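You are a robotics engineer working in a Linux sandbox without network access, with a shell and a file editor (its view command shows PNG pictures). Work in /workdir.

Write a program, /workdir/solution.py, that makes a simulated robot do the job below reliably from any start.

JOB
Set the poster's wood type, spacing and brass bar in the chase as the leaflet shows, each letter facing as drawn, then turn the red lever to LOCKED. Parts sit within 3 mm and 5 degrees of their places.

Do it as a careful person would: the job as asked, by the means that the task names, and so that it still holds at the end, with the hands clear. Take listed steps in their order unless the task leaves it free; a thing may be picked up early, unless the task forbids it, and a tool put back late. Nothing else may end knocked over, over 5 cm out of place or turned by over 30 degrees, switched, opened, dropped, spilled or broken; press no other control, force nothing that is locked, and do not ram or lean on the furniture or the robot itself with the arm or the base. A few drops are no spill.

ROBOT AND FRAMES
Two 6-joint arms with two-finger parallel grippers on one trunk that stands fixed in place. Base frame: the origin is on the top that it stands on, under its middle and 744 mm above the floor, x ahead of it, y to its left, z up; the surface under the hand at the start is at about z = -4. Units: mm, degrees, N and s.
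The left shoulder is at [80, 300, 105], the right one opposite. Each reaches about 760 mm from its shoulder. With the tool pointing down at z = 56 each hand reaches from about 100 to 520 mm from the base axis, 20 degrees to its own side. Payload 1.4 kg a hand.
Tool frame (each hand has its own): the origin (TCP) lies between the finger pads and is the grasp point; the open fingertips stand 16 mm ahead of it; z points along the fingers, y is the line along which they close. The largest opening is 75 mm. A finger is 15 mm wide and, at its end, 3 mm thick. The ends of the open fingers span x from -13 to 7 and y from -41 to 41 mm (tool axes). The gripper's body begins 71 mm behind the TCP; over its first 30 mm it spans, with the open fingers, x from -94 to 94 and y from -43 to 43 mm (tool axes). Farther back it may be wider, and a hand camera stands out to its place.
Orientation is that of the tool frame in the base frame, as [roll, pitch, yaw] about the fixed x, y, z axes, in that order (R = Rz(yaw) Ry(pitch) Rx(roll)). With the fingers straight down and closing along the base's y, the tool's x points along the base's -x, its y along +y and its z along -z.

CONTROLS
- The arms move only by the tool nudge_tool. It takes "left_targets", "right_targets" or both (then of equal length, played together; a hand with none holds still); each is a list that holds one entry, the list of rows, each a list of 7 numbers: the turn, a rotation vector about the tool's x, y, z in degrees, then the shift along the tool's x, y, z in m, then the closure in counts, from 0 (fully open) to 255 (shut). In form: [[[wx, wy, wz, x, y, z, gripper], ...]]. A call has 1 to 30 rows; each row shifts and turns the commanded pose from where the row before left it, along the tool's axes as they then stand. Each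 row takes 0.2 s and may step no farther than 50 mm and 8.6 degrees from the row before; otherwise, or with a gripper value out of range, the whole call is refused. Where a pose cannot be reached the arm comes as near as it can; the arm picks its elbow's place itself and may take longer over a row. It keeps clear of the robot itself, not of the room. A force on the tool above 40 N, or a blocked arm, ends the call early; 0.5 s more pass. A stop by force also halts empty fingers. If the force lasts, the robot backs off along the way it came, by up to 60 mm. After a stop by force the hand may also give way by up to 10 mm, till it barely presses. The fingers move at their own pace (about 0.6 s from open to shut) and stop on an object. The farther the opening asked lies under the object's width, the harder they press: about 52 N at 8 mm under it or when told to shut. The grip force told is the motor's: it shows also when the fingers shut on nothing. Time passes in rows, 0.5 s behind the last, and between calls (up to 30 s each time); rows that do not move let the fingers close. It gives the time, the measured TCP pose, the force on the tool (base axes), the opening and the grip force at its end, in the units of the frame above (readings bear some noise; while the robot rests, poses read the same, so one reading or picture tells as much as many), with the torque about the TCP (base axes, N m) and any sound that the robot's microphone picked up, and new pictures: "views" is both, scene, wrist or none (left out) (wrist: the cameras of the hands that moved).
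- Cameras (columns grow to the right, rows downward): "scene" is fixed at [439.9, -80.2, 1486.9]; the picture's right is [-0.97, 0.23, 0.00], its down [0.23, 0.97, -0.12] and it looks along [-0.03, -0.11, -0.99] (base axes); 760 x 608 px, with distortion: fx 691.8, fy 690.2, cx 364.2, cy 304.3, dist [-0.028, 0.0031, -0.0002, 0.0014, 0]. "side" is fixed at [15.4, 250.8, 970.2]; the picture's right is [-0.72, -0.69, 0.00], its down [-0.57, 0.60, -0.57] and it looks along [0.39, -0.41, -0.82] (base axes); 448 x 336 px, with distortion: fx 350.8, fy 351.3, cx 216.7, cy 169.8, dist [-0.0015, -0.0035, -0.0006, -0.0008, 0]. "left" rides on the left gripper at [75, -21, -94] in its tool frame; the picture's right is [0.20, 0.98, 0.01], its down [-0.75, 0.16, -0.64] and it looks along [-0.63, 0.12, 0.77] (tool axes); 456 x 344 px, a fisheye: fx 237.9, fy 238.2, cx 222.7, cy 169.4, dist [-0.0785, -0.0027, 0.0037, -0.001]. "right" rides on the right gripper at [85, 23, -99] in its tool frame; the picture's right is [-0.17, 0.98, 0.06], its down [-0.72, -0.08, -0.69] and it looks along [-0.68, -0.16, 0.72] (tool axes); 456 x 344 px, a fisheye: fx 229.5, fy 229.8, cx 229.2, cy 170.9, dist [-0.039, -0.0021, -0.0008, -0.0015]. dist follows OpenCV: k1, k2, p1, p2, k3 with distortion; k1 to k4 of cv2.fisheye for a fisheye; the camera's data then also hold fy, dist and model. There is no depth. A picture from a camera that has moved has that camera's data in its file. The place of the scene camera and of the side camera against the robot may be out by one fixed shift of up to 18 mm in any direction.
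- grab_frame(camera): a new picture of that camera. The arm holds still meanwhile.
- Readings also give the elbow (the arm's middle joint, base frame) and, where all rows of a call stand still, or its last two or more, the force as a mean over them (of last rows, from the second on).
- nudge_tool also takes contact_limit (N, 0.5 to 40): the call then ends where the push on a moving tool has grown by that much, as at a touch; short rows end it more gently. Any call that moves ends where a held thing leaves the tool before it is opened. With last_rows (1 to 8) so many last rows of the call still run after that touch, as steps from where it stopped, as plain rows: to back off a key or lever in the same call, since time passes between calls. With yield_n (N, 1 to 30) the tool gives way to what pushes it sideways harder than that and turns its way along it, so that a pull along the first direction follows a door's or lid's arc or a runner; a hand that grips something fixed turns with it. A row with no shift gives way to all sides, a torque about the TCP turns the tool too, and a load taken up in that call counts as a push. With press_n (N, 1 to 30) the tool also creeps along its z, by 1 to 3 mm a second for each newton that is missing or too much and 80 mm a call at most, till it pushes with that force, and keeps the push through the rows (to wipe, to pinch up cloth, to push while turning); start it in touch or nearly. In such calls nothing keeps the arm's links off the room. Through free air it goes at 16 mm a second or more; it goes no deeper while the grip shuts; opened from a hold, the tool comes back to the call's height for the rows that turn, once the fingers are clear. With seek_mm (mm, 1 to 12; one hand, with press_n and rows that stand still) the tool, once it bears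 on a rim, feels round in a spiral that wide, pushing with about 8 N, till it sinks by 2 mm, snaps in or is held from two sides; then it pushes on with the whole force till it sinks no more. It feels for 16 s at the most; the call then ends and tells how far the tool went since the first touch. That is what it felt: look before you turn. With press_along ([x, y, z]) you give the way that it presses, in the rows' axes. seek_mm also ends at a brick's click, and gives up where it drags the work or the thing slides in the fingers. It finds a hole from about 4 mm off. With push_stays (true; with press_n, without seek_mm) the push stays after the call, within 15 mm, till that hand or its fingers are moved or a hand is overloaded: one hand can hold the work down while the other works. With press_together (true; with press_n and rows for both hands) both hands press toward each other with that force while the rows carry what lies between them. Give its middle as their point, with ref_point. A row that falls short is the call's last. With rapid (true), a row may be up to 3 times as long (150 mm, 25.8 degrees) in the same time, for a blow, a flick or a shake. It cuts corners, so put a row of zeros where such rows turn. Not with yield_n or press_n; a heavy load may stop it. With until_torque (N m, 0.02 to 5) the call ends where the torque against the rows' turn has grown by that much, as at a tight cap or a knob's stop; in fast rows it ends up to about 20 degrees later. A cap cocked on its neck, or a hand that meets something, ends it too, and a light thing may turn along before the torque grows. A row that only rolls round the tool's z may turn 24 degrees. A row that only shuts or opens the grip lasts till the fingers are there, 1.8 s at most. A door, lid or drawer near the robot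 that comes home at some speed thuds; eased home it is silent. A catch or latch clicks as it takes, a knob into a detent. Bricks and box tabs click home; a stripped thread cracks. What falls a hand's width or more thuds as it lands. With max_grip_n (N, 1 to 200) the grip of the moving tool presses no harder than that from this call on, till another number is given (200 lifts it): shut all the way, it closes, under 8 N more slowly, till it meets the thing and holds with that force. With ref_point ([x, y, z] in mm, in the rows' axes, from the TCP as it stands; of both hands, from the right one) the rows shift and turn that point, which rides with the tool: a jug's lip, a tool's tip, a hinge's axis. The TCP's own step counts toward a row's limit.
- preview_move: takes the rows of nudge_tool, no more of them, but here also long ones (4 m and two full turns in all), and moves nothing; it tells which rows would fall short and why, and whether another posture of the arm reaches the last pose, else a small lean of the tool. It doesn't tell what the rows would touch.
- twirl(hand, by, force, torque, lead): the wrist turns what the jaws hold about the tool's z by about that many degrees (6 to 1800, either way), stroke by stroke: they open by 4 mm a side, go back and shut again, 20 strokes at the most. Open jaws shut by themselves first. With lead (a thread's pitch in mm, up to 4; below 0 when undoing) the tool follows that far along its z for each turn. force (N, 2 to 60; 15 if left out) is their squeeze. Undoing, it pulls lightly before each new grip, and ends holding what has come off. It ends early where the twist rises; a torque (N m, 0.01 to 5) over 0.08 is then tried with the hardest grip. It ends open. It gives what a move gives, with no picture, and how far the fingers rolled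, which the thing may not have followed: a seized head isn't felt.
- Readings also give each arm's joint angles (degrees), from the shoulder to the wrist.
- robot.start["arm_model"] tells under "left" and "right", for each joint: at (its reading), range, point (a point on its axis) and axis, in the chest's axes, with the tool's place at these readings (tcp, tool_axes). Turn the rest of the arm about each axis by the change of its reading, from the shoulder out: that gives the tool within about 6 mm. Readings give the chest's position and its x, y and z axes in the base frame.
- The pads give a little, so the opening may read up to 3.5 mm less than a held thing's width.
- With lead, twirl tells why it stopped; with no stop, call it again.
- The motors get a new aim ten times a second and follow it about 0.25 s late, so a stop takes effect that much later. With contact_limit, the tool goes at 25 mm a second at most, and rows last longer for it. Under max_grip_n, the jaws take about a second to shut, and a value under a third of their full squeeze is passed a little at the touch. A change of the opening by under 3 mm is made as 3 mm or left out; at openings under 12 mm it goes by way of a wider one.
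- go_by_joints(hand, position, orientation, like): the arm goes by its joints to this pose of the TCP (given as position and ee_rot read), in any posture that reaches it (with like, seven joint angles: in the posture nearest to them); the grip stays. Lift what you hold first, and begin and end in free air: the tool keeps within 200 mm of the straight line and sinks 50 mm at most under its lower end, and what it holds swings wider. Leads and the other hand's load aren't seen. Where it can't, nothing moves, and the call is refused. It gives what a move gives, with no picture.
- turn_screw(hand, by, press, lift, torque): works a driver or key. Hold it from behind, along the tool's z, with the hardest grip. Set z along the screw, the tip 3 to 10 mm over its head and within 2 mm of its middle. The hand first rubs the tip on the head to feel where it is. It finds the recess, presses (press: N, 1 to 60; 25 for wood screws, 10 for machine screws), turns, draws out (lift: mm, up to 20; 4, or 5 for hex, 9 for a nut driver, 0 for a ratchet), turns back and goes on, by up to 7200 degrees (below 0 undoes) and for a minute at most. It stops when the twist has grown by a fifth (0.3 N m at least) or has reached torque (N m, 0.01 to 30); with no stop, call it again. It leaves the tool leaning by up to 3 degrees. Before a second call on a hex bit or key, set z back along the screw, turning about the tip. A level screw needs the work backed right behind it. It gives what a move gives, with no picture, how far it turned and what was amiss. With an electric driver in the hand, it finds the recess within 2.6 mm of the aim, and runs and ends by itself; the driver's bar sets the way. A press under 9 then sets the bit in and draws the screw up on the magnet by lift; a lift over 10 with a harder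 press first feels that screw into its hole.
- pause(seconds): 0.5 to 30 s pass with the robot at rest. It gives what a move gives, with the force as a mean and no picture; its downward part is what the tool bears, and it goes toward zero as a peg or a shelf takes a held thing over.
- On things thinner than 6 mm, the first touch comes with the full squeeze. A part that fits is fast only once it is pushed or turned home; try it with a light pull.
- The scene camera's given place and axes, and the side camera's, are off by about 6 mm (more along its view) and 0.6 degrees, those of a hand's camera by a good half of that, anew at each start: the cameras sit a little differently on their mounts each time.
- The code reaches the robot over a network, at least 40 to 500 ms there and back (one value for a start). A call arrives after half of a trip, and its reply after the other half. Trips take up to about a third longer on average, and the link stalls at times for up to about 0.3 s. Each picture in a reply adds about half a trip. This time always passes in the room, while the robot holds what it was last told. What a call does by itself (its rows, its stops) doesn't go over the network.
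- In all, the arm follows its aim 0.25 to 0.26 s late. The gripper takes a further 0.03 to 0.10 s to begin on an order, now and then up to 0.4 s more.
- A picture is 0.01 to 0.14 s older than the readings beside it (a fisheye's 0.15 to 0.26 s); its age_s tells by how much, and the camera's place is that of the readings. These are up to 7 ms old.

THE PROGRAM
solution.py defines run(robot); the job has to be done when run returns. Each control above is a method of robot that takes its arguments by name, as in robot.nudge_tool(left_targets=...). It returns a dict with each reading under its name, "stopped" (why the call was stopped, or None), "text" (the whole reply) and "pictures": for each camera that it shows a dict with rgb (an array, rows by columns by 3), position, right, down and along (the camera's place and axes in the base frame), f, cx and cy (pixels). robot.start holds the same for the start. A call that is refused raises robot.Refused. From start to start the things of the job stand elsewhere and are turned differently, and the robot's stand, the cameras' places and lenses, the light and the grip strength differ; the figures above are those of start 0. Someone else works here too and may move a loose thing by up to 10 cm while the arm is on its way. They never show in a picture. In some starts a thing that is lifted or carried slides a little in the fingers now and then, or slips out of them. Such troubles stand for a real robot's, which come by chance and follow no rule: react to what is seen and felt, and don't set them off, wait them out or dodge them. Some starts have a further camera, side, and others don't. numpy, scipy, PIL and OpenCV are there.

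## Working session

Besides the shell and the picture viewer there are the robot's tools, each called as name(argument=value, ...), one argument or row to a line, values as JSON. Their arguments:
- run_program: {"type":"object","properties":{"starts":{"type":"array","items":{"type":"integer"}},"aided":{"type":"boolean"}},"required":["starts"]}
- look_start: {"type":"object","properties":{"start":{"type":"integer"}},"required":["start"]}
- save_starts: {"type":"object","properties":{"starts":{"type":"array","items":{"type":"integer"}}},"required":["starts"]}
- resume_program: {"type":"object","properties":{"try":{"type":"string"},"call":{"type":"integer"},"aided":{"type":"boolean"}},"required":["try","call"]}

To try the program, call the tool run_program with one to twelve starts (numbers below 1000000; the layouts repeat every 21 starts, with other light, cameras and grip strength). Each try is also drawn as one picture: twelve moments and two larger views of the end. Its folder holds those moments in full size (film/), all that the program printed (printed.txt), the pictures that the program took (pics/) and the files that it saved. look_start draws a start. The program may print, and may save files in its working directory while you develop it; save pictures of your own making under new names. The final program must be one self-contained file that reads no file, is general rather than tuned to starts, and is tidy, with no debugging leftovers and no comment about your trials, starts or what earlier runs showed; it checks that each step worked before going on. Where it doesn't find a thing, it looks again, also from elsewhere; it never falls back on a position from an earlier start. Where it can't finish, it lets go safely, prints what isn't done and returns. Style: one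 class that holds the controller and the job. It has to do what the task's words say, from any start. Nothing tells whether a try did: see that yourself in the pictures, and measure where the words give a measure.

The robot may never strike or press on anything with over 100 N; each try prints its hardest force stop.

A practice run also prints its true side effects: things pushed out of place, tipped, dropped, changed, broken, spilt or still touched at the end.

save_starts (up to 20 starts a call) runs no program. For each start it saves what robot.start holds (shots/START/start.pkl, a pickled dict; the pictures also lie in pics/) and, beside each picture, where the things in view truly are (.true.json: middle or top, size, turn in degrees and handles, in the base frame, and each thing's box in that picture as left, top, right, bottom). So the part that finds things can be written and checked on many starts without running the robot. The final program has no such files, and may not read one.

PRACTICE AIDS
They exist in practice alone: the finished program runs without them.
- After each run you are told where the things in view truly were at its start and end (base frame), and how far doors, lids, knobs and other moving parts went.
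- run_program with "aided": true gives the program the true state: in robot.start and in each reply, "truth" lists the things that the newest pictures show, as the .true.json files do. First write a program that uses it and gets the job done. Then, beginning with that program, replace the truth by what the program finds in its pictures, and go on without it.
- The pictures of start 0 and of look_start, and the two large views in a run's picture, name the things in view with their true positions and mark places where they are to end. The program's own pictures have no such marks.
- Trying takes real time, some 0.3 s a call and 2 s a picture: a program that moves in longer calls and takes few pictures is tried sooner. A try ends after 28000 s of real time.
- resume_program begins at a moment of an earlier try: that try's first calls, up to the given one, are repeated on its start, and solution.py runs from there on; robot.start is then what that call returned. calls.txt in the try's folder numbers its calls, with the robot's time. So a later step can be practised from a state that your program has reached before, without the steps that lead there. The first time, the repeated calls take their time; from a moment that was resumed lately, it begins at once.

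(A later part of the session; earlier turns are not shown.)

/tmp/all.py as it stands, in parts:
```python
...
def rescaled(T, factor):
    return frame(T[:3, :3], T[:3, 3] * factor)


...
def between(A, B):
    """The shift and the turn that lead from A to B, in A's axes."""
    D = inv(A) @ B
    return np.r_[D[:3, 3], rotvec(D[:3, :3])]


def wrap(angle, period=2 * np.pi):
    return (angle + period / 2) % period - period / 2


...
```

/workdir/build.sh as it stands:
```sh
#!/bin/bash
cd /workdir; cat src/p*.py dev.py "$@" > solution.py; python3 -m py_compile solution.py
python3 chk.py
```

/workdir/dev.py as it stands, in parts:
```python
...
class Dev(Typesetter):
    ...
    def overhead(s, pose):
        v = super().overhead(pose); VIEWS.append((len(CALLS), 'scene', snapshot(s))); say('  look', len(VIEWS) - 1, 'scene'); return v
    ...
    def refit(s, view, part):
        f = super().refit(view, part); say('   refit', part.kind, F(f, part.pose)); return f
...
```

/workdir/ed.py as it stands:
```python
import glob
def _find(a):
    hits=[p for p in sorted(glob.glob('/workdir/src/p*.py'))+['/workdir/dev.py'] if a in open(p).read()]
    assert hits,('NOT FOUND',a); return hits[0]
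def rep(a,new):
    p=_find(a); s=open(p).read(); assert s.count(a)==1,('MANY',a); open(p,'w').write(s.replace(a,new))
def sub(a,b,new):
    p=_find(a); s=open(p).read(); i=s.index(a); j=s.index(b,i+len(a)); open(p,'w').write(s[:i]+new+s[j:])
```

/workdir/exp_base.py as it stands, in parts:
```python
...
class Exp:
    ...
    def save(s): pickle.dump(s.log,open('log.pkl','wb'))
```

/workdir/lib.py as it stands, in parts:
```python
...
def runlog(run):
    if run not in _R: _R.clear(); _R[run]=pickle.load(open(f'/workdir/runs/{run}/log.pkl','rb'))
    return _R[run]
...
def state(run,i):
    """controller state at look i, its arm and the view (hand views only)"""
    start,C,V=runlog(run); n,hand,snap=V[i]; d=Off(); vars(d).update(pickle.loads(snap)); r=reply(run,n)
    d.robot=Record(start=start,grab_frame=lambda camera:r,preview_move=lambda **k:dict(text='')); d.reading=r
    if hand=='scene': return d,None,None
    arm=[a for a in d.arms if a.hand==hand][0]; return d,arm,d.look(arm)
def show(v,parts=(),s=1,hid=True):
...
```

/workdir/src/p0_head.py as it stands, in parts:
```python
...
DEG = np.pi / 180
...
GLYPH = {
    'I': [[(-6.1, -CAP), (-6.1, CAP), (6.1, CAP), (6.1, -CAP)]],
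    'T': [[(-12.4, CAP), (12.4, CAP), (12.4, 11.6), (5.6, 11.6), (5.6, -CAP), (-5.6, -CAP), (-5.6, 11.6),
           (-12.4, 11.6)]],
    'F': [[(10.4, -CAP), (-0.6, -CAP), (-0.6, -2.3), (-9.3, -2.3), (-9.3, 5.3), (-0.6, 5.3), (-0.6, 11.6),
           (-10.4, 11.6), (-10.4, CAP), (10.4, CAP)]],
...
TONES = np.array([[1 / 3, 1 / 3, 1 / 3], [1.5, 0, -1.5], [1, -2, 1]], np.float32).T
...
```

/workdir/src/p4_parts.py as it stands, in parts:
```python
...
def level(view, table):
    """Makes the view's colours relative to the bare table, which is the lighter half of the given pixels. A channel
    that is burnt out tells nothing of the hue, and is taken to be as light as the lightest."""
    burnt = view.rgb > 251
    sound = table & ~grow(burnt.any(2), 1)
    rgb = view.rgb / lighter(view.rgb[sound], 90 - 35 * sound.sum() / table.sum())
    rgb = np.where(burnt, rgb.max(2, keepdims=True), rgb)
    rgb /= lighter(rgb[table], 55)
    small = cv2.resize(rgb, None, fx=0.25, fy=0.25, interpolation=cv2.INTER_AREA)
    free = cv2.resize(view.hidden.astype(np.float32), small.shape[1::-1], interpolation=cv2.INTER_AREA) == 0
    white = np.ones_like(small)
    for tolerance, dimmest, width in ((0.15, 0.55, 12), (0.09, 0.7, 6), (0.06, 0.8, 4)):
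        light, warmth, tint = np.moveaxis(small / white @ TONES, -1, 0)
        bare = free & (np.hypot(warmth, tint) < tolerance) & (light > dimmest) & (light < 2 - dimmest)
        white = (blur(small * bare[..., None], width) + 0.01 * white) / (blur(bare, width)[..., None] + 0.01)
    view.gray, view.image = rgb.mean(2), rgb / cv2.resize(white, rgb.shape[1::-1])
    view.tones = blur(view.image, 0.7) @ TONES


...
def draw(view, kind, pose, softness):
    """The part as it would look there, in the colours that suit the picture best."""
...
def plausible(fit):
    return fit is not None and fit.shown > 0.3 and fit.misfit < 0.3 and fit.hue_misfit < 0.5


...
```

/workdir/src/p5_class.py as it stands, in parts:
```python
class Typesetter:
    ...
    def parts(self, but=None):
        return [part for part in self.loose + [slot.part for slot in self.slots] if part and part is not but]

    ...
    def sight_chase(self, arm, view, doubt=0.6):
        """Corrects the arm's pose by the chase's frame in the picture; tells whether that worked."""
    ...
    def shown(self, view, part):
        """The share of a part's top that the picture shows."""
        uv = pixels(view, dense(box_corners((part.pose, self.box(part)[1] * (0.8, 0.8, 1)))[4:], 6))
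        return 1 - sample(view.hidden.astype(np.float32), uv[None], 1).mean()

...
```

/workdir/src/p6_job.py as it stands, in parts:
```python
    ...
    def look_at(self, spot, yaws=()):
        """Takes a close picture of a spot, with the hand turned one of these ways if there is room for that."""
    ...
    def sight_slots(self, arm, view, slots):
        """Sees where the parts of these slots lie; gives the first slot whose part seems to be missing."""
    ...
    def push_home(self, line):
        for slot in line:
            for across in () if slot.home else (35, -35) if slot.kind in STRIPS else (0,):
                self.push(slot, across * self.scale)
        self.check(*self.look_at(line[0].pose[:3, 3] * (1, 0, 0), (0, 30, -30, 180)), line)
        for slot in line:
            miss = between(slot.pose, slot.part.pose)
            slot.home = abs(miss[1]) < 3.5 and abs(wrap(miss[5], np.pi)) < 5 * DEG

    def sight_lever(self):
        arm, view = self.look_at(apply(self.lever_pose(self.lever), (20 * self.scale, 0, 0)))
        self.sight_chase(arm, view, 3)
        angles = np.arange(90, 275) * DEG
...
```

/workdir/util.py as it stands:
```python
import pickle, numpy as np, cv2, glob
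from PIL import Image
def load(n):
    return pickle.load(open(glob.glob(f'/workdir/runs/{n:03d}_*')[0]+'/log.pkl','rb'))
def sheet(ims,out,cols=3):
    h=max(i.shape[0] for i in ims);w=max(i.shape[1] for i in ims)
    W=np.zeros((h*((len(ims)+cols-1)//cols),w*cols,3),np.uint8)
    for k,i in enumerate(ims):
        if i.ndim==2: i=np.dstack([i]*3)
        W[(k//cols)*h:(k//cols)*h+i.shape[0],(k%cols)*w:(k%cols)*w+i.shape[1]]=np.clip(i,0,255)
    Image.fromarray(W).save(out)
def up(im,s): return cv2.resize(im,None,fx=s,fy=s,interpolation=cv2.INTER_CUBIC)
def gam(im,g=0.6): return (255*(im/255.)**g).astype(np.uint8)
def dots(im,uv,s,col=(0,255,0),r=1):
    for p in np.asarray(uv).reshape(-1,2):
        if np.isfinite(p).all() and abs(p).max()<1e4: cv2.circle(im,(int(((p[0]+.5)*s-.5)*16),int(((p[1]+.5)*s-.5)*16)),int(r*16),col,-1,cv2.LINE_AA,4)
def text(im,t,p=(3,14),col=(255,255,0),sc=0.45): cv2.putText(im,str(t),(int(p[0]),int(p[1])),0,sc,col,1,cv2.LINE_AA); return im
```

run_program(
  starts=[121,52,217,228],
)

```text
start 121: the program ran to its end; ended at 11 s after 3 calls; force stops 0; side effects: none; picture: runs/027_start121/film.png
truly, at the start (base frame, mm): poster letter p middle [388.0, -132.0, 7.0], turned 174.0 degrees; poster letter r middle [250.0, 49.0, 7.0], turned -14.0 degrees; poster letter i middle [100.0, 546.0, 7.0], turned 158.0 degrees; poster letter n middle [444.0, 474.0, 7.0], turned -148.0 degrees; poster letter t middle [128.0, 228.0, 7.0], turned -116.0 degrees; narrow spacing block middle [356.0, 410.0, 2.0], turned 53.0 degrees; reglet strip middle [168.0, 431.0, 2.0], turned -36.0 degrees; poster letter f middle [338.0, 610.0, 7.0], turned 154.0 degrees; poster letter a middle [126.0, 36.0, 7.0], turned -73.0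 degrees; poster letter i middle [237.0, 514.0, 7.0], turned -176.0 degrees; poster letter r middle [171.0, -176.0, 7.0], turned -118.0 degrees; wide spacing block middle [323.0, 58.0, 2.0], turned 127.0 degrees; reglet strip middle [345.0, -190.0, 2.0], turned 107.0 degrees; poster letter m middle [105.0, 153.0, 7.0], turned 165.0 degrees; poster letter a middle [354.0, -70.0, 7.0], turned -156.0 degrees; poster letter y middle [307.0, 536.0, 7.0], turned 42.0 degrees
truly, at the end (base frame, mm): poster letter p middle [388.0, -132.0, 7.0], turned 174.0 degrees; poster letter r middle [250.0, 49.0, 7.0], turned -14.0 degrees; poster letter i middle [100.0, 546.0, 7.0], turned 158.0 degrees; poster letter n middle [444.0, 474.0, 7.0], turned -148.0 degrees; poster letter t middle [128.0, 228.0, 7.0], turned -116.0 degrees; narrow spacing block middle [356.0, 410.0, 2.0], turned 53.0 degrees; reglet strip middle [168.0, 431.0, 2.0], turned -36.0 degrees; poster letter f middle [338.0, 610.0, 7.0], turned 154.0 degrees; poster letter a middle [126.0, 36.0, 7.0], turned -73.0 degrees; poster letter i middle [237.0, 514.0, 7.0], turned -176.0 degrees; poster letter r middle [171.0, -176.0, 7.0], turned -118.0 degrees; wide spacing block middle [323.0, 58.0, 2.0], turned 127.0 degrees; reglet strip middle [345.0, -190.0, 2.0], turned 107.0 degrees; poster letter m middle [105.0, 153.0, 7.0], turned 165.0 degrees; poster letter a middle [354.0, -70.0, 7.0], turned -156.0 degrees; poster letter y middle [307.0, 536.0, 7.0], turned 42.0 degrees
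place
    view = self.overhead(shift(-330) @ camera)
  File "solution.py", line 2010, in overhead
    v = super().overhead(pose); VIEWS.append((len(CALLS), 'scene', snapshot(s))); say('  look', len(VIEWS) - 1, 'scene'); return v
                                                                   ~~~~~~~~^^^
  File "solution.py", line 1994, in snapshot
    return pickle.dumps({k: v for k, v in vars(s).items() if k not in ('robot', 'reading')})
           ~~~~~~~~~~~~^^^^^^^^^^^^^^^^^^^^^^^^^^^^^^^^^^^^^^^^^^^^^^^^^^^^^^^^^^^^^^^^^^^^^
AttributeError: Can't get local object 'job.<locals>.rigged'

start 52: the program ran to its end; ended at 11 s after 3 calls; force stops 0; side effects: none; picture: runs/027_start52/film.png
truly, at the start (base frame, mm): poster letter p middle [325.0, -252.0, 5.0], turned -179.0 degrees; poster letter r middle [392.0, 475.0, 5.0], turned -51.0 degrees; poster letter i middle [391.0, -55.0, 5.0], turned 111.0 degrees; poster letter n middle [143.0, 276.0, 5.0], turned -123.0 degrees; poster letter t middle [270.0, 500.0, 5.0], turned -144.0 degrees; narrow spacing block middle [320.0, -40.0, 1.0], turned -180.0 degrees; reglet strip middle [197.0, -91.0, 1.0], turned 114.0 degrees; poster letter f middle [461.0, 586.0, 5.0], turned -49.0 degrees; poster letter a middle [373.0, -121.0, 5.0], turned -163.0 degrees; poster letter i middle [494.0, 324.0, 5.0], turned -3.0 degrees; poster letter r middle [296.0, 378.0, 5.0], turned -140.0 degrees; wide spacing block middle [432.0, 62.0, 1.0], turned 141.0 degrees; reglet strip middle [85.0, 100.0, 1.0], turned 1.0 degrees; poster letter m middle [138.0, -130.0, 5.0], turned 138.0 degrees; poster letter a middle [366.0, 397.0, 5.0], turned 106.0 degrees; poster letter y middle [79.0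, -76.0, 5.0], turned -27.0 degrees
truly, at the end (base frame, mm): poster letter p middle [325.0, -252.0, 5.0], turned -179.0 degrees; poster letter r middle [392.0, 475.0, 5.0], turned -51.0 degrees; poster letter i middle [391.0, -55.0, 5.0], turned 111.0 degrees; poster letter n middle [143.0, 276.0, 5.0], turned -123.0 degrees; poster letter t middle [270.0, 500.0, 5.0], turned -144.0 degrees; narrow spacing block middle [320.0, -40.0, 1.0], turned -180.0 degrees; reglet strip middle [197.0, -91.0, 1.0], turned 114.0 degrees; poster letter f middle [461.0, 586.0, 5.0], turned -49.0 degrees; poster letter a middle [373.0, -121.0, 5.0], turned -163.0 degrees; poster letter i middle [494.0, 324.0, 5.0], turned -3.0 degrees; poster letter r middle [296.0, 378.0, 5.0], turned -140.0 degrees; wide spacing block middle [432.0, 62.0, 1.0], turned 141.0 degrees; reglet strip middle [85.0, 100.0, 1.0], turned 1.0 degrees; poster letter m middle [138.0, -130.0, 5.0], turned 138.0 degrees; poster letter a middle [366.0, 397.0, 5.0], turned 106.0 degrees; poster letter y middle [79.0, -76.0, 5.0], turned -27.0 degrees
place
    view = self.overhead(shift(-330) @ camera)
  File "solution.py", line 2010, in overhead
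    v = super().overhead(pose); VIEWS.append((len(CALLS), 'scene', snapshot(s))); say('  look', len(VIEWS) - 1, 'scene'); return v
                                                                   ~~~~~~~~^^^
  File "solution.py", line 1994, in snapshot
    return pickle.dumps({k: v for k, v in vars(s).items() if k not in ('robot', 'reading')})
           ~~~~~~~~~~~~^^^^^^^^^^^^^^^^^^^^^^^^^^^^^^^^^^^^^^^^^^^^^^^^^^^^^^^^^^^^^^^^^^^^^
AttributeError: Can't get local object 'job.<locals>.rigged'

start 217: the program ran to its end; ended at 10 s after 3 calls; force stops 0; side effects: none; picture: runs/027_start217/film.png
truly, at the start (base frame, mm): poster letter p middle [141.0, -169.0, 12.0], turned 53.0 degrees; poster letter r middle [184.0, -22.0, 12.0], turned 50.0 degrees; poster letter i middle [615.0, -470.0, 12.0], turned -123.0 degrees; poster letter n middle [425.0, 39.0, 12.0], turned 159.0 degrees; poster letter t middle [132.0, -631.0, 12.0], turned 69.0 degrees; narrow spacing block middle [394.0, -507.0, 7.0], turned 98.0 degrees; reglet strip middle [121.0, 144.0, 7.0], turned 89.0 degrees; poster letter f middle [356.0, 26.0, 12.0], turned -111.0 degrees; poster letter a middle [203.0, -461.0, 12.0], turned 95.0 degrees; poster letter i middle [244.0, -92.0, 12.0], turned 55.0 degrees; poster letter r middle [274.0, -614.0, 12.0], turned 65.0 degrees; wide spacing block middle [207.0, -390.0, 7.0], turned -35.0 degrees; reglet strip middle [290.0, -439.0, 7.0], turned 114.0 degrees; poster letter m middle [504.0, -538.0, 12.0], turned 33.0 degrees; poster letter a middle [365.0, 131.0, 12.0], turned -10.0 degrees; poster letter y middle [386.0, -43.0, 12.0], turned -147.0 degrees
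truly, at the end (base frame, mm): poster letter p middle [141.0, -169.0, 12.0], turned 53.0 degrees; poster letter r middle [184.0, -22.0, 12.0], turned 50.0 degrees; poster letter i middle [615.0, -470.0, 12.0], turned -123.0 degrees; poster letter n middle [425.0, 39.0, 12.0], turned 159.0 degrees; poster letter t middle [132.0, -631.0, 12.0], turned 69.0 degrees; narrow spacing block middle [394.0, -507.0, 7.0], turned 98.0 degrees; reglet strip middle [121.0, 144.0, 7.0], turned 89.0 degrees; poster letter f middle [356.0, 26.0, 12.0], turned -111.0 degrees; poster letter a middle [203.0, -461.0, 12.0], turned 95.0 degrees; poster letter i middle [244.0, -92.0, 12.0], turned 55.0 degrees; poster letter r middle [274.0, -614.0, 12.0], turned 65.0 degrees; wide spacing block middle [207.0, -390.0, 7.0], turned -35.0 degrees; reglet strip middle [290.0, -439.0, 7.0], turned 114.0 degrees; poster letter m middle [504.0, -538.0, 12.0], turned 33.0 degrees; poster letter a middle [365.0, 131.0, 12.0], turned -10.0 degrees; poster letter y middle [386.0, -43.0, 12.0], turned -147.0 degrees
place
    view = self.overhead(shift(-330) @ camera)
  File "solution.py", line 2010, in overhead
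    v = super().overhead(pose); VIEWS.append((len(CALLS), 'scene', snapshot(s))); say('  look', len(VIEWS) - 1, 'scene'); return v
                                                                   ~~~~~~~~^^^
  File "solution.py", line 1994, in snapshot
    return pickle.dumps({k: v for k, v in vars(s).items() if k not in ('robot', 'reading')})
           ~~~~~~~~~~~~^^^^^^^^^^^^^^^^^^^^^^^^^^^^^^^^^^^^^^^^^^^^^^^^^^^^^^^^^^^^^^^^^^^^^
AttributeError: Can't get local object 'job.<locals>.rigged'

start 228: the program ran to its end; ended at 11 s after 3 calls; force stops 0; side effects: none; picture: runs/027_start228/film.png
truly, at the start (base frame, mm): poster letter p middle [203.0, -135.0, 4.0], turned -23.0 degrees; poster letter r middle [69.0, 99.0, 4.0], turned -26.0 degrees; poster letter i middle [171.0, 336.0, 4.0], turned 39.0 degrees; poster letter n middle [330.0, 326.0, 4.0], turned -70.0 degrees; poster letter t middle [230.0, -55.0, 4.0], turned 64.0 degrees; narrow spacing block middle [362.0, 230.0, 0.0], turned 132.0 degrees; reglet strip middle [420.0, 366.0, 0.0], turned 92.0 degrees; poster letter f middle [368.0, 487.0, 4.0], turned -43.0 degrees; poster letter a middle [311.0, 249.0, 4.0], turned 107.0 degrees; poster letter i middle [80.0, -70.0, 4.0], turned 84.0 degrees; poster letter r middle [337.0, -98.0, 4.0], turned 106.0 degrees; wide spacing block middle [261.0, -229.0, 0.0], turned 38.0 degrees; reglet strip middle [226.0, -381.0, 0.0], turned -178.0 degrees; poster letter m middle [237.0, 351.0, 4.0], turned 88.0 degrees; poster letter a middle [195.0, -206.0, 4.0], turned -23.0 degrees; poster letter y middle [127.0, 149.0, 4.0], turned -74.0 degrees
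truly, at the end (base frame, mm): poster letter p middle [203.0, -135.0, 4.0], turned -23.0 degrees; poster letter r middle [69.0, 99.0, 4.0], turned -26.0 degrees; poster letter i middle [171.0, 336.0, 4.0], turned 39.0 degrees; poster letter n middle [330.0, 326.0, 4.0], turned -70.0 degrees; poster letter t middle [230.0, -55.0, 4.0], turned 64.0 degrees; narrow spacing block middle [362.0, 230.0, 0.0], turned 132.0 degrees; reglet strip middle [420.0, 366.0, 0.0], turned 92.0 degrees; poster letter f middle [368.0, 487.0, 4.0], turned -43.0 degrees; poster letter a middle [311.0, 249.0, 4.0], turned 107.0 degrees; poster letter i middle [80.0, -70.0, 4.0], turned 84.0 degrees; poster letter r middle [337.0, -98.0, 4.0], turned 106.0 degrees; wide spacing block middle [261.0, -229.0, 0.0], turned 38.0 degrees; reglet strip middle [226.0, -381.0, 0.0], turned -178.0 degrees; poster letter m middle [237.0, 351.0, 4.0], turned 88.0 degrees; poster letter a middle [195.0, -206.0, 4.0], turned -23.0 degrees; poster letter y middle [127.0, 149.0, 4.0], turned -74.0 degrees
place
    view = self.overhead(shift(-330) @ camera)
  File "solution.py", line 2010, in overhead
    v = super().overhead(pose); VIEWS.append((len(CALLS), 'scene', snapshot(s))); say('  look', len(VIEWS) - 1, 'scene'); return v
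                                                                   ~~~~~~~~^^^
  File "solution.py", line 1994, in snapshot
    return pickle.dumps({k: v for k, v in vars(s).items() if k not in ('robot', 'reading')})
           ~~~~~~~~~~~~^^^^^^^^^^^^^^^^^^^^^^^^^^^^^^^^^^^^^^^^^^^^^^^^^^^^^^^^^^^^^^^^^^^^^
AttributeError: Can't get local object 'job.<locals>.rigged'
```

```bash
cd /workdir && sed -i "s/if k not in ('robot', 'reading')})/if k not in ('robot', 'reading') and not callable(v)})/" dev.py && ./build.sh j_top.py
```

```text
find_parts undefined {'DEBUG'}
turn_lever undefined {'say'}
work undefined {'say'}
```

run_program(
  starts=[121,52,217,228],
)

```text
start 121: the program ran to its end; ended at 5432 s after 2345 calls; force stops 0; side effects: none; picture: runs/028_start121/film.png
truly, at the start (base frame, mm): poster letter p middle [388.0, -132.0, 7.0], turned 174.0 degrees; poster letter r middle [250.0, 49.0, 7.0], turned -14.0 degrees; poster letter i middle [100.0, 546.0, 7.0], turned 158.0 degrees; poster letter n middle [444.0, 474.0, 7.0], turned -148.0 degrees; poster letter t middle [128.0, 228.0, 7.0], turned -116.0 degrees; narrow spacing block middle [356.0, 410.0, 2.0], turned 53.0 degrees; reglet strip middle [168.0, 431.0, 2.0], turned -36.0 degrees; poster letter f middle [338.0, 610.0, 7.0], turned 154.0 degrees; poster letter a middle [126.0, 36.0, 7.0], turned -73.0 degrees; poster letter i middle [237.0, 514.0, 7.0], turned -176.0 degrees; poster letter r middle [171.0, -176.0, 7.0], turned -118.0 degrees; wide spacing block middle [323.0, 58.0, 2.0], turned 127.0 degrees; reglet strip middle [345.0, -190.0, 2.0], turned 107.0 degrees; poster letter m middle [105.0, 153.0, 7.0], turned 165.0 degrees; poster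 letter a middle [354.0, -70.0, 7.0], turned -156.0 degrees; poster letter y middle [307.0, 536.0, 7.0], turned 42.0 degrees
truly, at the end (base frame, mm): poster letter p middle [416.0, -140.0, 7.0], turned 91.0 degrees; poster letter r middle [250.0, 49.0, 7.0], turned -14.0 degrees; poster letter i middle [285.0, 384.0, 7.0], turned 1.0 degrees; poster letter n middle [444.0, 486.0, 7.0], turned -136.0 degrees; poster letter t middle [268.0, 630.0, 10.0], turned 50.0 degrees; narrow spacing block middle [398.0, 296.0, 8.0], turned -89.0 degrees; reglet strip middle [168.0, 431.0, 2.0], turned -36.0 degrees; poster letter f middle [338.0, 610.0, 7.0], turned 154.0 degrees; poster letter a middle [126.0, 36.0, 7.0], turned -73.0 degrees; poster letter i middle [235.0, 480.0, 7.0], turned -179.0 degrees; poster letter r middle [171.0, -176.0, 7.0], turned -118.0 degrees; wide spacing block middle [323.0, 58.0, 2.0], turned 127.0 degrees; reglet strip middle [345.0, -190.0, 2.0], turned 107.0 degrees; poster letter m middle [105.0, 153.0, 7.0], turned 165.0 degrees; poster letter a middle [354.0, -70.0, 7.0], turned -156.0 degrees; poster letter y middle [307.0, 537.0, 7.0], turned 41.0 degrees
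^^^^^^^^^^^^^^^^^^^^^^^^^^^^^^
  File "solution.py", line 2002, in send
    try: super().send(arm, poses, views)
         ~~~~~~~~~~~~^^^^^^^^^^^^^^^^^^^
  File "solution.py", line 842, in send
    self.reading = self.robot.nudge_tool(**self.rows(arm, poses[k:k + 30], arm.opening), views=views)
                   ~~~~~~~~~~~~~~~~~~~~~^^^^^^^^^^^^^^^^^^^^^^^^^^^^^^^^^^^^^^^^^^^^^^^^^^^^^^^^^^^^^
  File "solution.py", line 1989, in f
    if time.time() - T0 > 4500: raise SystemError('dev time limit')
                                ^^^^^^^^^^^^^^^^^^^^^^^^^^^^^^^^^^^
SystemError: dev time limit

start 52: the program ran to its end; ended at 1038 s after 547 calls; force stops 0; side effects: none; picture: runs/028_start52/film.png
truly, at the start (base frame, mm): poster letter p middle [325.0, -252.0, 5.0], turned -179.0 degrees; poster letter r middle [392.0, 475.0, 5.0], turned -51.0 degrees; poster letter i middle [391.0, -55.0, 5.0], turned 111.0 degrees; poster letter n middle [143.0, 276.0, 5.0], turned -123.0 degrees; poster letter t middle [270.0, 500.0, 5.0], turned -144.0 degrees; narrow spacing block middle [320.0, -40.0, 1.0], turned -180.0 degrees; reglet strip middle [197.0, -91.0, 1.0], turned 114.0 degrees; poster letter f middle [461.0, 586.0, 5.0], turned -49.0 degrees; poster letter a middle [373.0, -121.0, 5.0], turned -163.0 degrees; poster letter i middle [494.0, 324.0, 5.0], turned -3.0 degrees; poster letter r middle [296.0, 378.0, 5.0], turned -140.0 degrees; wide spacing block middle [432.0, 62.0, 1.0], turned 141.0 degrees; reglet strip middle [85.0, 100.0, 1.0], turned 1.0 degrees; poster letter m middle [138.0, -130.0, 5.0], turned 138.0 degrees; poster letter a middle [366.0, 397.0, 5.0], turned 106.0 degrees; poster letter y middle [79.0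, -76.0, 5.0], turned -27.0 degrees
truly, at the end (base frame, mm): poster letter p middle [405.0, 144.0, 10.0], turned -95.0 degrees; poster letter r middle [356.0, 224.0, 10.0], turned -95.0 degrees; poster letter i middle [409.0, 196.0, 10.0], turned 85.0 degrees; poster letter n middle [411.0, 220.0, 10.0], turned 85.0 degrees; poster letter t middle [414.0, 251.0, 10.0], turned -95.0 degrees; narrow spacing block middle [416.0, 274.0, 6.0], turned 85.0 degrees; reglet strip middle [197.0, -91.0, 1.0], turned 114.0 degrees; poster letter f middle [349.0, 146.0, 10.0], turned -95.0 degrees; poster letter a middle [373.0, -121.0, 5.0], turned -163.0 degrees; poster letter i middle [354.0, 201.0, 10.0], turned -95.0 degrees; poster letter r middle [407.0, 173.0, 10.0], turned -95.0 degrees; wide spacing block middle [359.0, 263.0, 6.0], turned -95.0 degrees; reglet strip middle [382.0, 209.0, 6.0], turned -95.0 degrees; poster letter m middle [138.0, -130.0, 5.0], turned 138.0 degrees; poster letter a middle [352.0, 176.0, 10.0], turned -95.0 degrees; poster letter y middle [79.0, -76.0, 5.0], turned -27.0 degrees

start 217: the program ran to its end; ended at 1614 s after 1083 calls; force stops 0; side effects: none; picture: runs/028_start217/film.png
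truly, at the start (base frame, mm): poster letter p middle [141.0, -169.0, 12.0], turned 53.0 degrees; poster letter r middle [184.0, -22.0, 12.0], turned 50.0 degrees; poster letter i middle [615.0, -470.0, 12.0], turned -123.0 degrees; poster letter n middle [425.0, 39.0, 12.0], turned 159.0 degrees; poster letter t middle [132.0, -631.0, 12.0], turned 69.0 degrees; narrow spacing block middle [394.0, -507.0, 7.0], turned 98.0 degrees; reglet strip middle [121.0, 144.0, 7.0], turned 89.0 degrees; poster letter f middle [356.0, 26.0, 12.0], turned -111.0 degrees; poster letter a middle [203.0, -461.0, 12.0], turned 95.0 degrees; poster letter i middle [244.0, -92.0, 12.0], turned 55.0 degrees; poster letter r middle [274.0, -614.0, 12.0], turned 65.0 degrees; wide spacing block middle [207.0, -390.0, 7.0], turned -35.0 degrees; reglet strip middle [290.0, -439.0, 7.0], turned 114.0 degrees; poster letter m middle [504.0, -538.0, 12.0], turned 33.0 degrees; poster letter a middle [365.0, 131.0, 12.0], turned -10.0 degrees; poster letter y middle [386.0, -43.0, 12.0], turned -147.0 degrees
truly, at the end (base frame, mm): poster letter p middle [434.0, -280.0, 17.0], turned -84.0 degrees; poster letter r middle [431.0, -251.0, 17.0], turned -84.0 degrees; poster letter i middle [372.0, -233.0, 17.0], turned 96.0 degrees; poster letter n middle [425.0, -203.0, 17.0], turned 96.0 degrees; poster letter t middle [422.0, -172.0, 17.0], turned -84.0 degrees; narrow spacing block middle [394.0, -507.0, 7.0], turned 98.0 degrees; reglet strip middle [121.0, 144.0, 7.0], turned 89.0 degrees; poster letter f middle [378.0, -288.0, 17.0], turned -84.0 degrees; poster letter a middle [374.0, -258.0, 17.0], turned -84.0 degrees; poster letter i middle [428.0, -228.0, 17.0], turned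 -84.0 degrees; poster letter r middle [369.0, -210.0, 17.0], turned -84.0 degrees; wide spacing block middle [365.0, -170.0, 13.0], turned 96.0 degrees; reglet strip middle [399.0, -220.0, 13.0], turned -84.0 degrees; poster letter m middle [504.0, -538.0, 12.0], turned 33.0 degrees; poster letter a middle [365.0, 131.0, 12.0], turned -10.0 degrees; poster letter y middle [386.0, -43.0, 12.0], turned -147.0 degrees
Stopped: a step does not succeed. Not set: F, reglet, 9, narrow, Y, A, M, bar. The lever is not locked.

start 228: the program ran to its end; ended at 1479 s after 1096 calls; force stops 0; side effects: none; picture: runs/028_start228/film.png
truly, at the start (base frame, mm): poster letter p middle [203.0, -135.0, 4.0], turned -23.0 degrees; poster letter r middle [69.0, 99.0, 4.0], turned -26.0 degrees; poster letter i middle [171.0, 336.0, 4.0], turned 39.0 degrees; poster letter n middle [330.0, 326.0, 4.0], turned -70.0 degrees; poster letter t middle [230.0, -55.0, 4.0], turned 64.0 degrees; narrow spacing block middle [362.0, 230.0, 0.0], turned 132.0 degrees; reglet strip middle [420.0, 366.0, 0.0], turned 92.0 degrees; poster letter f middle [368.0, 487.0, 4.0], turned -43.0 degrees; poster letter a middle [311.0, 249.0, 4.0], turned 107.0 degrees; poster letter i middle [80.0, -70.0, 4.0], turned 84.0 degrees; poster letter r middle [337.0, -98.0, 4.0], turned 106.0 degrees; wide spacing block middle [261.0, -229.0, 0.0], turned 38.0 degrees; reglet strip middle [226.0, -381.0, 0.0], turned -178.0 degrees; poster letter m middle [237.0, 351.0, 4.0], turned 88.0 degrees; poster letter a middle [195.0, -206.0, 4.0], turned -23.0 degrees; poster letter y middle [127.0, 149.0, 4.0], turned -74.0 degrees
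truly, at the end (base frame, mm): poster letter p middle [387.0, 31.0, 9.0], turned -93.0 degrees; poster letter r middle [338.0, 106.0, 9.0], turned -93.0 degrees; poster letter i middle [336.0, 83.0, 9.0], turned -92.0 degrees; poster letter n middle [391.0, 104.0, 9.0], turned 87.0 degrees; poster letter t middle [392.0, 133.0, 9.0], turned -93.0 degrees; narrow spacing block middle [394.0, 156.0, 5.0], turned -93.0 degrees; reglet strip middle [363.0, 91.0, 5.0], turned -93.0 degrees; poster letter f middle [333.0, 31.0, 9.0], turned -93.0 degrees; poster letter a middle [335.0, 59.0, 9.0], turned -93.0 degrees; poster letter i middle [390.0, 80.0, 9.0], turned -93.0 degrees; poster letter r middle [388.0, 59.0, 9.0], turned -93.0 degrees; wide spacing block middle [340.0, 144.0, 5.0], turned 87.0 degrees; reglet strip middle [226.0, -381.0, 0.0], turned -178.0 degrees; poster letter m middle [237.0, 351.0, 4.0], turned 88.0 degrees; poster letter a middle [195.0, -206.0, 4.0], turned -23.0 degrees; poster letter y middle [127.0, 149.0, 4.0], turned -74.0 degrees
```

```bash
cd /workdir && for s in 52 228; do echo == $s; grep -E "TOPPLED|RIG|TROUBLE|fallen|^[0-9]+ time" runs/028_start$s/log.txt | grep -vE "take_in.*(new.*){1}bar|LOAD|DOWN" | cut -c1-190 | head -70; done
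```

```text
== 52
69 TOPPLED I (-50.0 -175.0 6.2 y-120.0 t0.0)
82 TOPPLED T (-75.0 250.0 6.2 y-90.0 t0.0)
94 TOPPLED I (125.0 175.0 6.2 y-0.0 t0.0)
110 TOPPLED P (25.0 -400.0 6.2 y-120.0 t0.0)
439 TROUBLE the I does not lie as it seemed to
547 time 1015 in calls 782 sim 1037.7
== 228
131 TOPPLED I (0.0 325.0 5.9 y60.0 t0.0)
1096 time 1230 in calls 1037 sim 1478.8
```

```bash
cd /workdir && for s in 121 217; do echo == $s; grep -E "TOPPLED|RIG|TROUBLE|fallen|^[0-9]+ time" runs/028_start$s/log.txt | grep -vE "take_in.*(new.*){1}bar|LOAD|DOWN|refit" | cut -c1-190 | head -40; done; grep -E "^11[0-9] +take_in" runs/028_start52/log.txt | cut -c1-600
```

```text
== 121
231 TOPPLED T (-75.0 375.0 6.5 y-150.0 t0.0)
284 TOPPLED N (100.0 250.0 6.5 y-0.0 t0.0)
292 TROUBLE the narrow is not where it was
316 TROUBLE the T does not lie as it seemed to
521 TROUBLE the T is nowhere to be seen
693 TROUBLE the T is nowhere to be seen
869 TROUBLE the T is nowhere to be seen
1041 TROUBLE the T is nowhere to be seen
1211 TROUBLE the T is nowhere to be seen
1392 TROUBLE the T is nowhere to be seen
1564 TROUBLE the T is nowhere to be seen
1733 TROUBLE the T is nowhere to be seen
1902 TROUBLE the T is nowhere to be seen
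2083 TROUBLE the T is nowhere to be seen
2264 TROUBLE the T is nowhere to be seen
2345 time 4502 in calls 3034 sim 5431.6
== 217
413 TOPPLED P (-50.0 275.0 6.3 y-150.0 t0.0)
431 TOPPLED N (-25.0 400.0 6.3 y-120.0 t0.0)
703 TROUBLE the F is not where it was
1083 time 1331 in calls 1145 sim 1613.5
115   take_in 18 gone reglet(-90.2 -312.4 2.0 y118.9 t0.0) reglet(-217.8 -134.3 2.0 y6.3 t0.0) Y(-208.0 -308.2 6.2 y-21.9 t0.0) M(-144.7 -356.3 6.2 y143.4 t0.0) A(86.5 -327.6 6.2 y-157.4 t0.0) A(33.9 185.3 6.2 y110.8 t0.0) F(112.4 380.3 6.2 y-41.9 t0.0) 9(60.7 -144.7 6.2 y-23.2 t0.0) N(-176.0 45.2 6.2 y60.9 t0.0) R(-33.9 159.7 6.2 y-135.6 t0.0) R(53.1 264.3 6.2 y-45.3 t0.0) narrow(-88.3 364.4 2.0 y93.1 t0.0) narrow(27.2 -251.8 2.0 y5.4 t0.0) wide(129.1 -143.4 2.0 y145.7 t0.0) new reglet(-90.2 -312.4 2.0 y118.9 t0.0) reglet(-217.8 -134.3 2.0 y6.3 t0.0) P(37.1 -375.1 6.2 y-89.0 t0.0) Y(-208.0 -3
119   take_in 18 gone new
```

```bash
cd /workdir && export OMP_NUM_THREADS=1; grep -E "look|refit F|TROUBLE|PUSHED F|INSPECT F" runs/028_start217/log.txt | awk '$1>695 && $1<900' | cut -c1-150 | grep -B1 -E "refit|TROU|PUSH|INSP" | grep -v '^--' | head -40; grep -E "look|refit T|TROUBLE|INSPECT" runs/028_start121/log.txt | awk '$1>284 && $1<330' | cut -c1-150
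```

```text
703   look 49 right
703    refit F [-3.05 -1.36 -2.72] [ 0.07 -0.   -4.28] mis 620.56 hue 1861.42 shown 1.00 BAD
703 TROUBLE the F is not where it was
707   look 50 right
707    refit F [-0.46  1.77  0.04] [ 0.24  0.16 -1.02] mis 0.03 hue 0.04 shown 1.00 ok
707  INSPECT F (133.7 199.7 6.3 y-116.3 t0.0) fix [-1.79  0.33 -0.03]
722   look 52 right
722    refit F [-1.23 -0.36 -1.98] [ 0.4  -0.18 -0.76] mis 0.04 hue 0.05 shown 0.69 ok
838   look 67 right
845  PUSHED F -0.9 z 2.7
869   look 68 right
869    refit F [-1.94  0.36  0.36] [-0.43  0.61  6.25] mis 0.11 hue 0.07 shown 0.68 ok
876  PUSHED F -1.0 z 1.9
880   look 69 right
880    refit F [ 0.32  0.22 -0.58] [-0.91  0.7  -0.44] mis 0.10 hue 0.08 shown 0.76 ok
887  PUSHED F -0.9 z 2.3
891   look 70 right
891    refit F [-0.14  0.26 -0.54] [-0.93  0.89  0.07] mis 0.10 hue 0.08 shown 0.74 ok
898  PUSHED F -1.1 z 1.9
289   look 24 scene
292   look 25 left
292 TROUBLE the narrow is not where it was
296   look 26 left
296  INSPECT narrow (-34.5 210.5 2.1 y55.4 t0.0) fix [0.29 0.4  0.75]
306   look 27 left
313   look 28 left
316   look 29 left
316    refit T [ 0.86 -8.8   5.76] [-0.04  3.5  13.36] mis 0.27 hue 0.26 shown 1.00 ok
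316  INSPECT F (-39.2 385.9 6.5 y52.2 t0.0) fix [ 4.85 -8.91 -6.99]
316 TROUBLE the T does not lie as it seemed to
322   look 30 scene
327   look 31 scene
```

```bash
cd /workdir && export OMP_NUM_THREADS=1; cat > t_q.py <<'E'
from lib import *
from PIL import Image
ims=[]
for run,i in (('028_start217',69),('028_start121',29)):
    d,arm,v=state(run,i)
    if i==69: d.sight_chase(arm,v)
    im=show(v,d.parts(),3,False)[100:700,300:1050]; ims.append(im)
Image.fromarray(np.hstack(ims)).save('v/a.png')
E
python3 t_q.py;  grep -E "^289 +take_in" runs/028_start121/log.txt | sed 's/.*new//' | cut -c1-700
```

```text
 bar(101.0 -205.1 2.1 y81.0 t0.0) F(-38.4 393.5 6.5 y52.0 t0.0) F(30.9 372.2 6.5 y153.4 t0.0) Y(-0.5 300.3 6.5 y40.8 t0.0) reglet(25.3 -420.0 2.1 y107.0 t0.0) A(-188.0 -194.0 6.5 y-74.2 t0.0) reglet(-141.2 197.6 2.1 y142.6 t0.0) R(-147.0 -405.0 6.5 y-118.1 t0.0) A(36.9 -302.0 6.5 y-156.2 t0.0) 9(-51.1 -291.8 6.5 y116.3 t0.0) M(-206.7 -76.9 6.5 y164.5 t0.0) N(134.2 247.5 6.5 y42.9 t0.0) R(-64.2 -182.6 6.5 y-13.7 t0.0) narrow(46.8 174.9 2.1 y49.8 t0.0) wide(6.3 -173.4 2.1 y125.1 t0.0) narrow(-61.7 -369.8 2.1 y153.6 t0.0)
```

View /workdir/v/a.png

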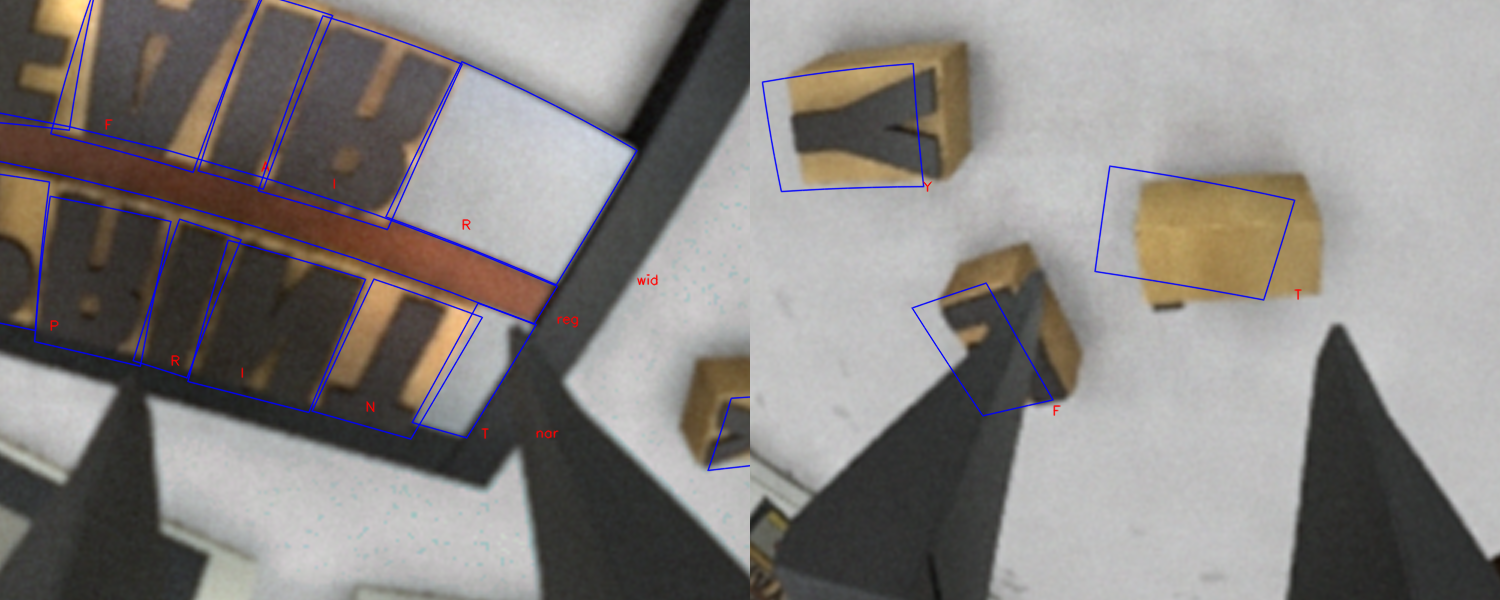

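```bash
cd /workdir && export OMP_NUM_THREADS=1; cat > t_ink.py <<'E'
from lib import *
import sys
_rate=rate
def rate(view,kind,pose):
    r=_rate(view,kind,pose)
    if r: 
        t=draw(view,kind,pose,0).colours@TONES; r.ink=t[4,1]/t[4,0]; r.light=t[4,0]; r.w=t[4,1]
    return r
for f in (sorted(glob.glob('runs/02[348]_*/log.pkl')))[int(sys.argv[1])::2]:
    run=f.split('/')[1]; start,C,V=runlog(run)
    i=[k for k,v in enumerate(V) if v[1]=='scene' and k>3][0]
    if run=='028_start121': i=24
    d,_,_=state(run,i); d.loose=pickle.loads(V[i+1][2])['loose']; v=d.overhead(rescaled(d.scene,d.scale))
    A=[(f.ink,f.w,f.kind) for f in (d.refit(v,p) for p in d.loose if p.kind in GLYPH) if plausible(f)]
    B=[]
    for k in range(i+1,min(len(V)-1,90),2):
        if V[k][1]=='scene': continue
        d,arm,v=state(run,k)
        for p in d.parts():
            if p.kind in GLYPH and norm(p.pose[:3,3]-v.pose[:3,3])<220 and d.shown(v,p)>.7:
                f=d.refit(v,p)
                if plausible(f): B.append((f.ink,f.w,f.kind+str(k)))
    print(run,*[' '.join('%s %.2f %.2f'%(c,a,b) for a,b,c in sorted(X)[-2:])+' |' for X in (A,B)],len(B),flush=True)
E
(timeout 560 python3 t_ink.py 0 > /tmp/a0 &  timeout 560 python3 t_ink.py 1 > /tmp/a1; wait); sort /tmp/a0 /tmp/a1
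cat > t_q.py <<'E'
from lib import *
from PIL import Image
d,arm,v=state('028_start217',69); d.sight_chase(arm,v)
Image.fromarray(np.hstack([show(v,d.parts(),3,False)[:650,100:800],show(v,[],3,True)[:650,100:800]])).save('v/a.png')
E
python3 t_q.py
```

```text
Traceback (most recent call last):
  File "/workdir/t_ink.py", line 14, in <module>
    A=[(f.ink,f.w,f.kind) for f in (d.refit(v,p) for p in d.loose if p.kind in GLYPH) if plausible(f)]
        ^^^^^
AttributeError: 'types.SimpleNamespace' object has no attribute 'ink'
Traceback (most recent call last):
  File "/workdir/t_ink.py", line 14, in <module>
    A=[(f.ink,f.w,f.kind) for f in (d.refit(v,p) for p in d.loose if p.kind in GLYPH) if plausible(f)]
        ^^^^^
AttributeError: 'types.SimpleNamespace' object has no attribute 'ink'
```

View /workdir/v/a.png

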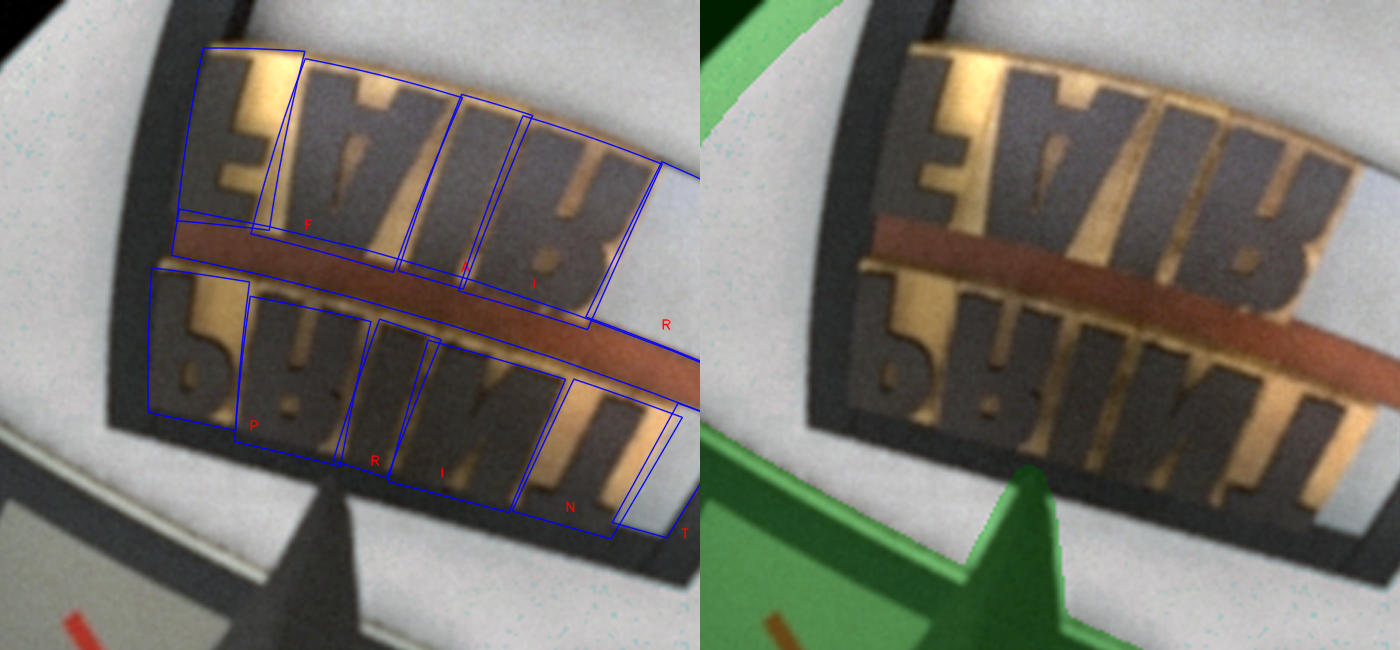

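```bash
cd /workdir && export OMP_NUM_THREADS=1; sed -i 's/^for f in (sorted/import lib; lib.rate=rate\nfor f in (sorted/' t_ink.py; python3 - <<'E'
from ed import *
rep("burnt = view.rgb > 251","burnt = view.rgb > 246")
rep("""        for slot in line:
            miss = between(slot.pose, slot.part.pose)
            slot.home = abs(miss[1]) < 3.5 and abs(wrap(miss[5], np.pi)) < 5 * DEG
""","""        for slot in line:
            if not self.lies_square(slot):
                slot.part.pose = slot.pose.copy()
                self.sight_slots(*self.look_at(slot.pose[:3, 3], self.random.uniform(0, 360, 2)), [slot])
            slot.home = self.lies_square(slot)

    @staticmethod
    def lies_square(slot):
        miss = between(slot.pose, slot.part.pose)
        return abs(miss[1]) < 3.5 and abs(wrap(miss[5], np.pi)) < 5 * DEG
""")
E
(timeout 560 python3 t_ink.py 0 > /tmp/a0 &  timeout 560 python3 t_ink.py 1 > /tmp/a1; wait); sort /tmp/a0 /tmp/a1
```

```text
023_start100 T 0.29 0.11 R 0.31 0.10 | P34 0.20 0.06 P36 0.23 0.05 | 11
023_start105 R 0.14 0.05 P 0.18 0.06 | R86 0.20 0.09 Y86 0.22 0.09 | 92
023_start106 T 0.22 0.08 9 0.32 0.09 | I64 0.27 0.09 R64 0.30 0.10 | 101
023_start107 R 0.48 0.16 9 0.60 0.19 | Y84 0.31 0.11 Y68 0.31 0.09 | 115
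023_start108 A 0.31 0.11 I 0.31 0.11 | I42 0.16 0.09 I30 0.17 0.06 | 41
023_start109 I 0.22 0.06 P 0.24 0.08 | R60 0.28 0.10 F46 0.29 0.07 | 112
023_start110 M 0.26 0.07 Y 0.28 0.08 | I50 0.25 0.06 I36 0.26 0.10 | 82
023_start111 F 0.26 0.06 9 0.32 0.07 | P74 0.28 0.11 Y88 0.32 0.11 | 94
023_start112 9 0.31 0.09 P 0.34 0.11 | P68 0.28 0.10 T76 0.29 0.11 | 124
023_start16 9 0.34 0.10 P 0.40 0.12 | T76 0.27 0.10 I38 0.29 0.09 | 81
024_start113 M 0.37 0.10 A 0.40 0.11 | P40 0.28 0.09 918 0.34 0.10 | 53
024_start114 P 0.22 0.07 T 0.25 0.07 | R68 0.26 0.11 R62 0.31 0.10 | 122
024_start115 P 0.38 0.12 Y 0.40 0.13 | R80 0.23 0.07 T66 0.24 0.11 | 80
024_start116 A 0.30 0.09 T 0.38 0.11 | T58 0.24 0.10 R66 0.25 0.09 | 74
024_start117 A 0.30 0.08 F 0.38 0.09 | T48 0.37 0.12 R86 0.37 0.14 | 85
024_start118 9 0.38 0.11 M 0.57 0.38 | T82 0.23 0.10 R82 0.23 0.11 | 73
024_start119 9 0.33 0.08 Y 0.33 0.09 | P80 0.17 0.07 P40 0.19 0.07 | 64
024_start120 9 0.27 0.10 M 0.31 0.12 | T44 0.22 0.09 T84 0.24 0.10 | 66
024_start121 T 0.24 0.08 9 0.24 0.08 | A72 0.22 0.06 T26 0.26 0.10 | 46
024_start122 P 0.36 0.12 F 0.42 0.11 | T82 0.23 0.09 Y82 0.24 0.12 | 109
024_start124 R 0.42 0.11 T 0.43 0.11 | I84 0.26 0.08 R60 0.30 0.09 | 120
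024_start125 9 0.49 0.16 T 0.58 0.13 | T24 0.18 0.06 T26 0.18 0.08 | 68
028_start121 A 0.24 0.08 F 0.79 0.61 | F79 0.87 0.59 T29 0.91 0.65 | 23
028_start217 M 0.56 0.12 I 0.62 0.14 | I74 0.41 0.09 P36 0.42 0.09 | 145
028_start228 P 0.15 0.05 A 0.15 0.05 | A56 0.17 0.08 P50 0.18 0.05 | 49
028_start52 Y 0.26 0.07 M 0.28 0.09 | I56 0.23 0.06 I58 0.24 0.06 | 52
```

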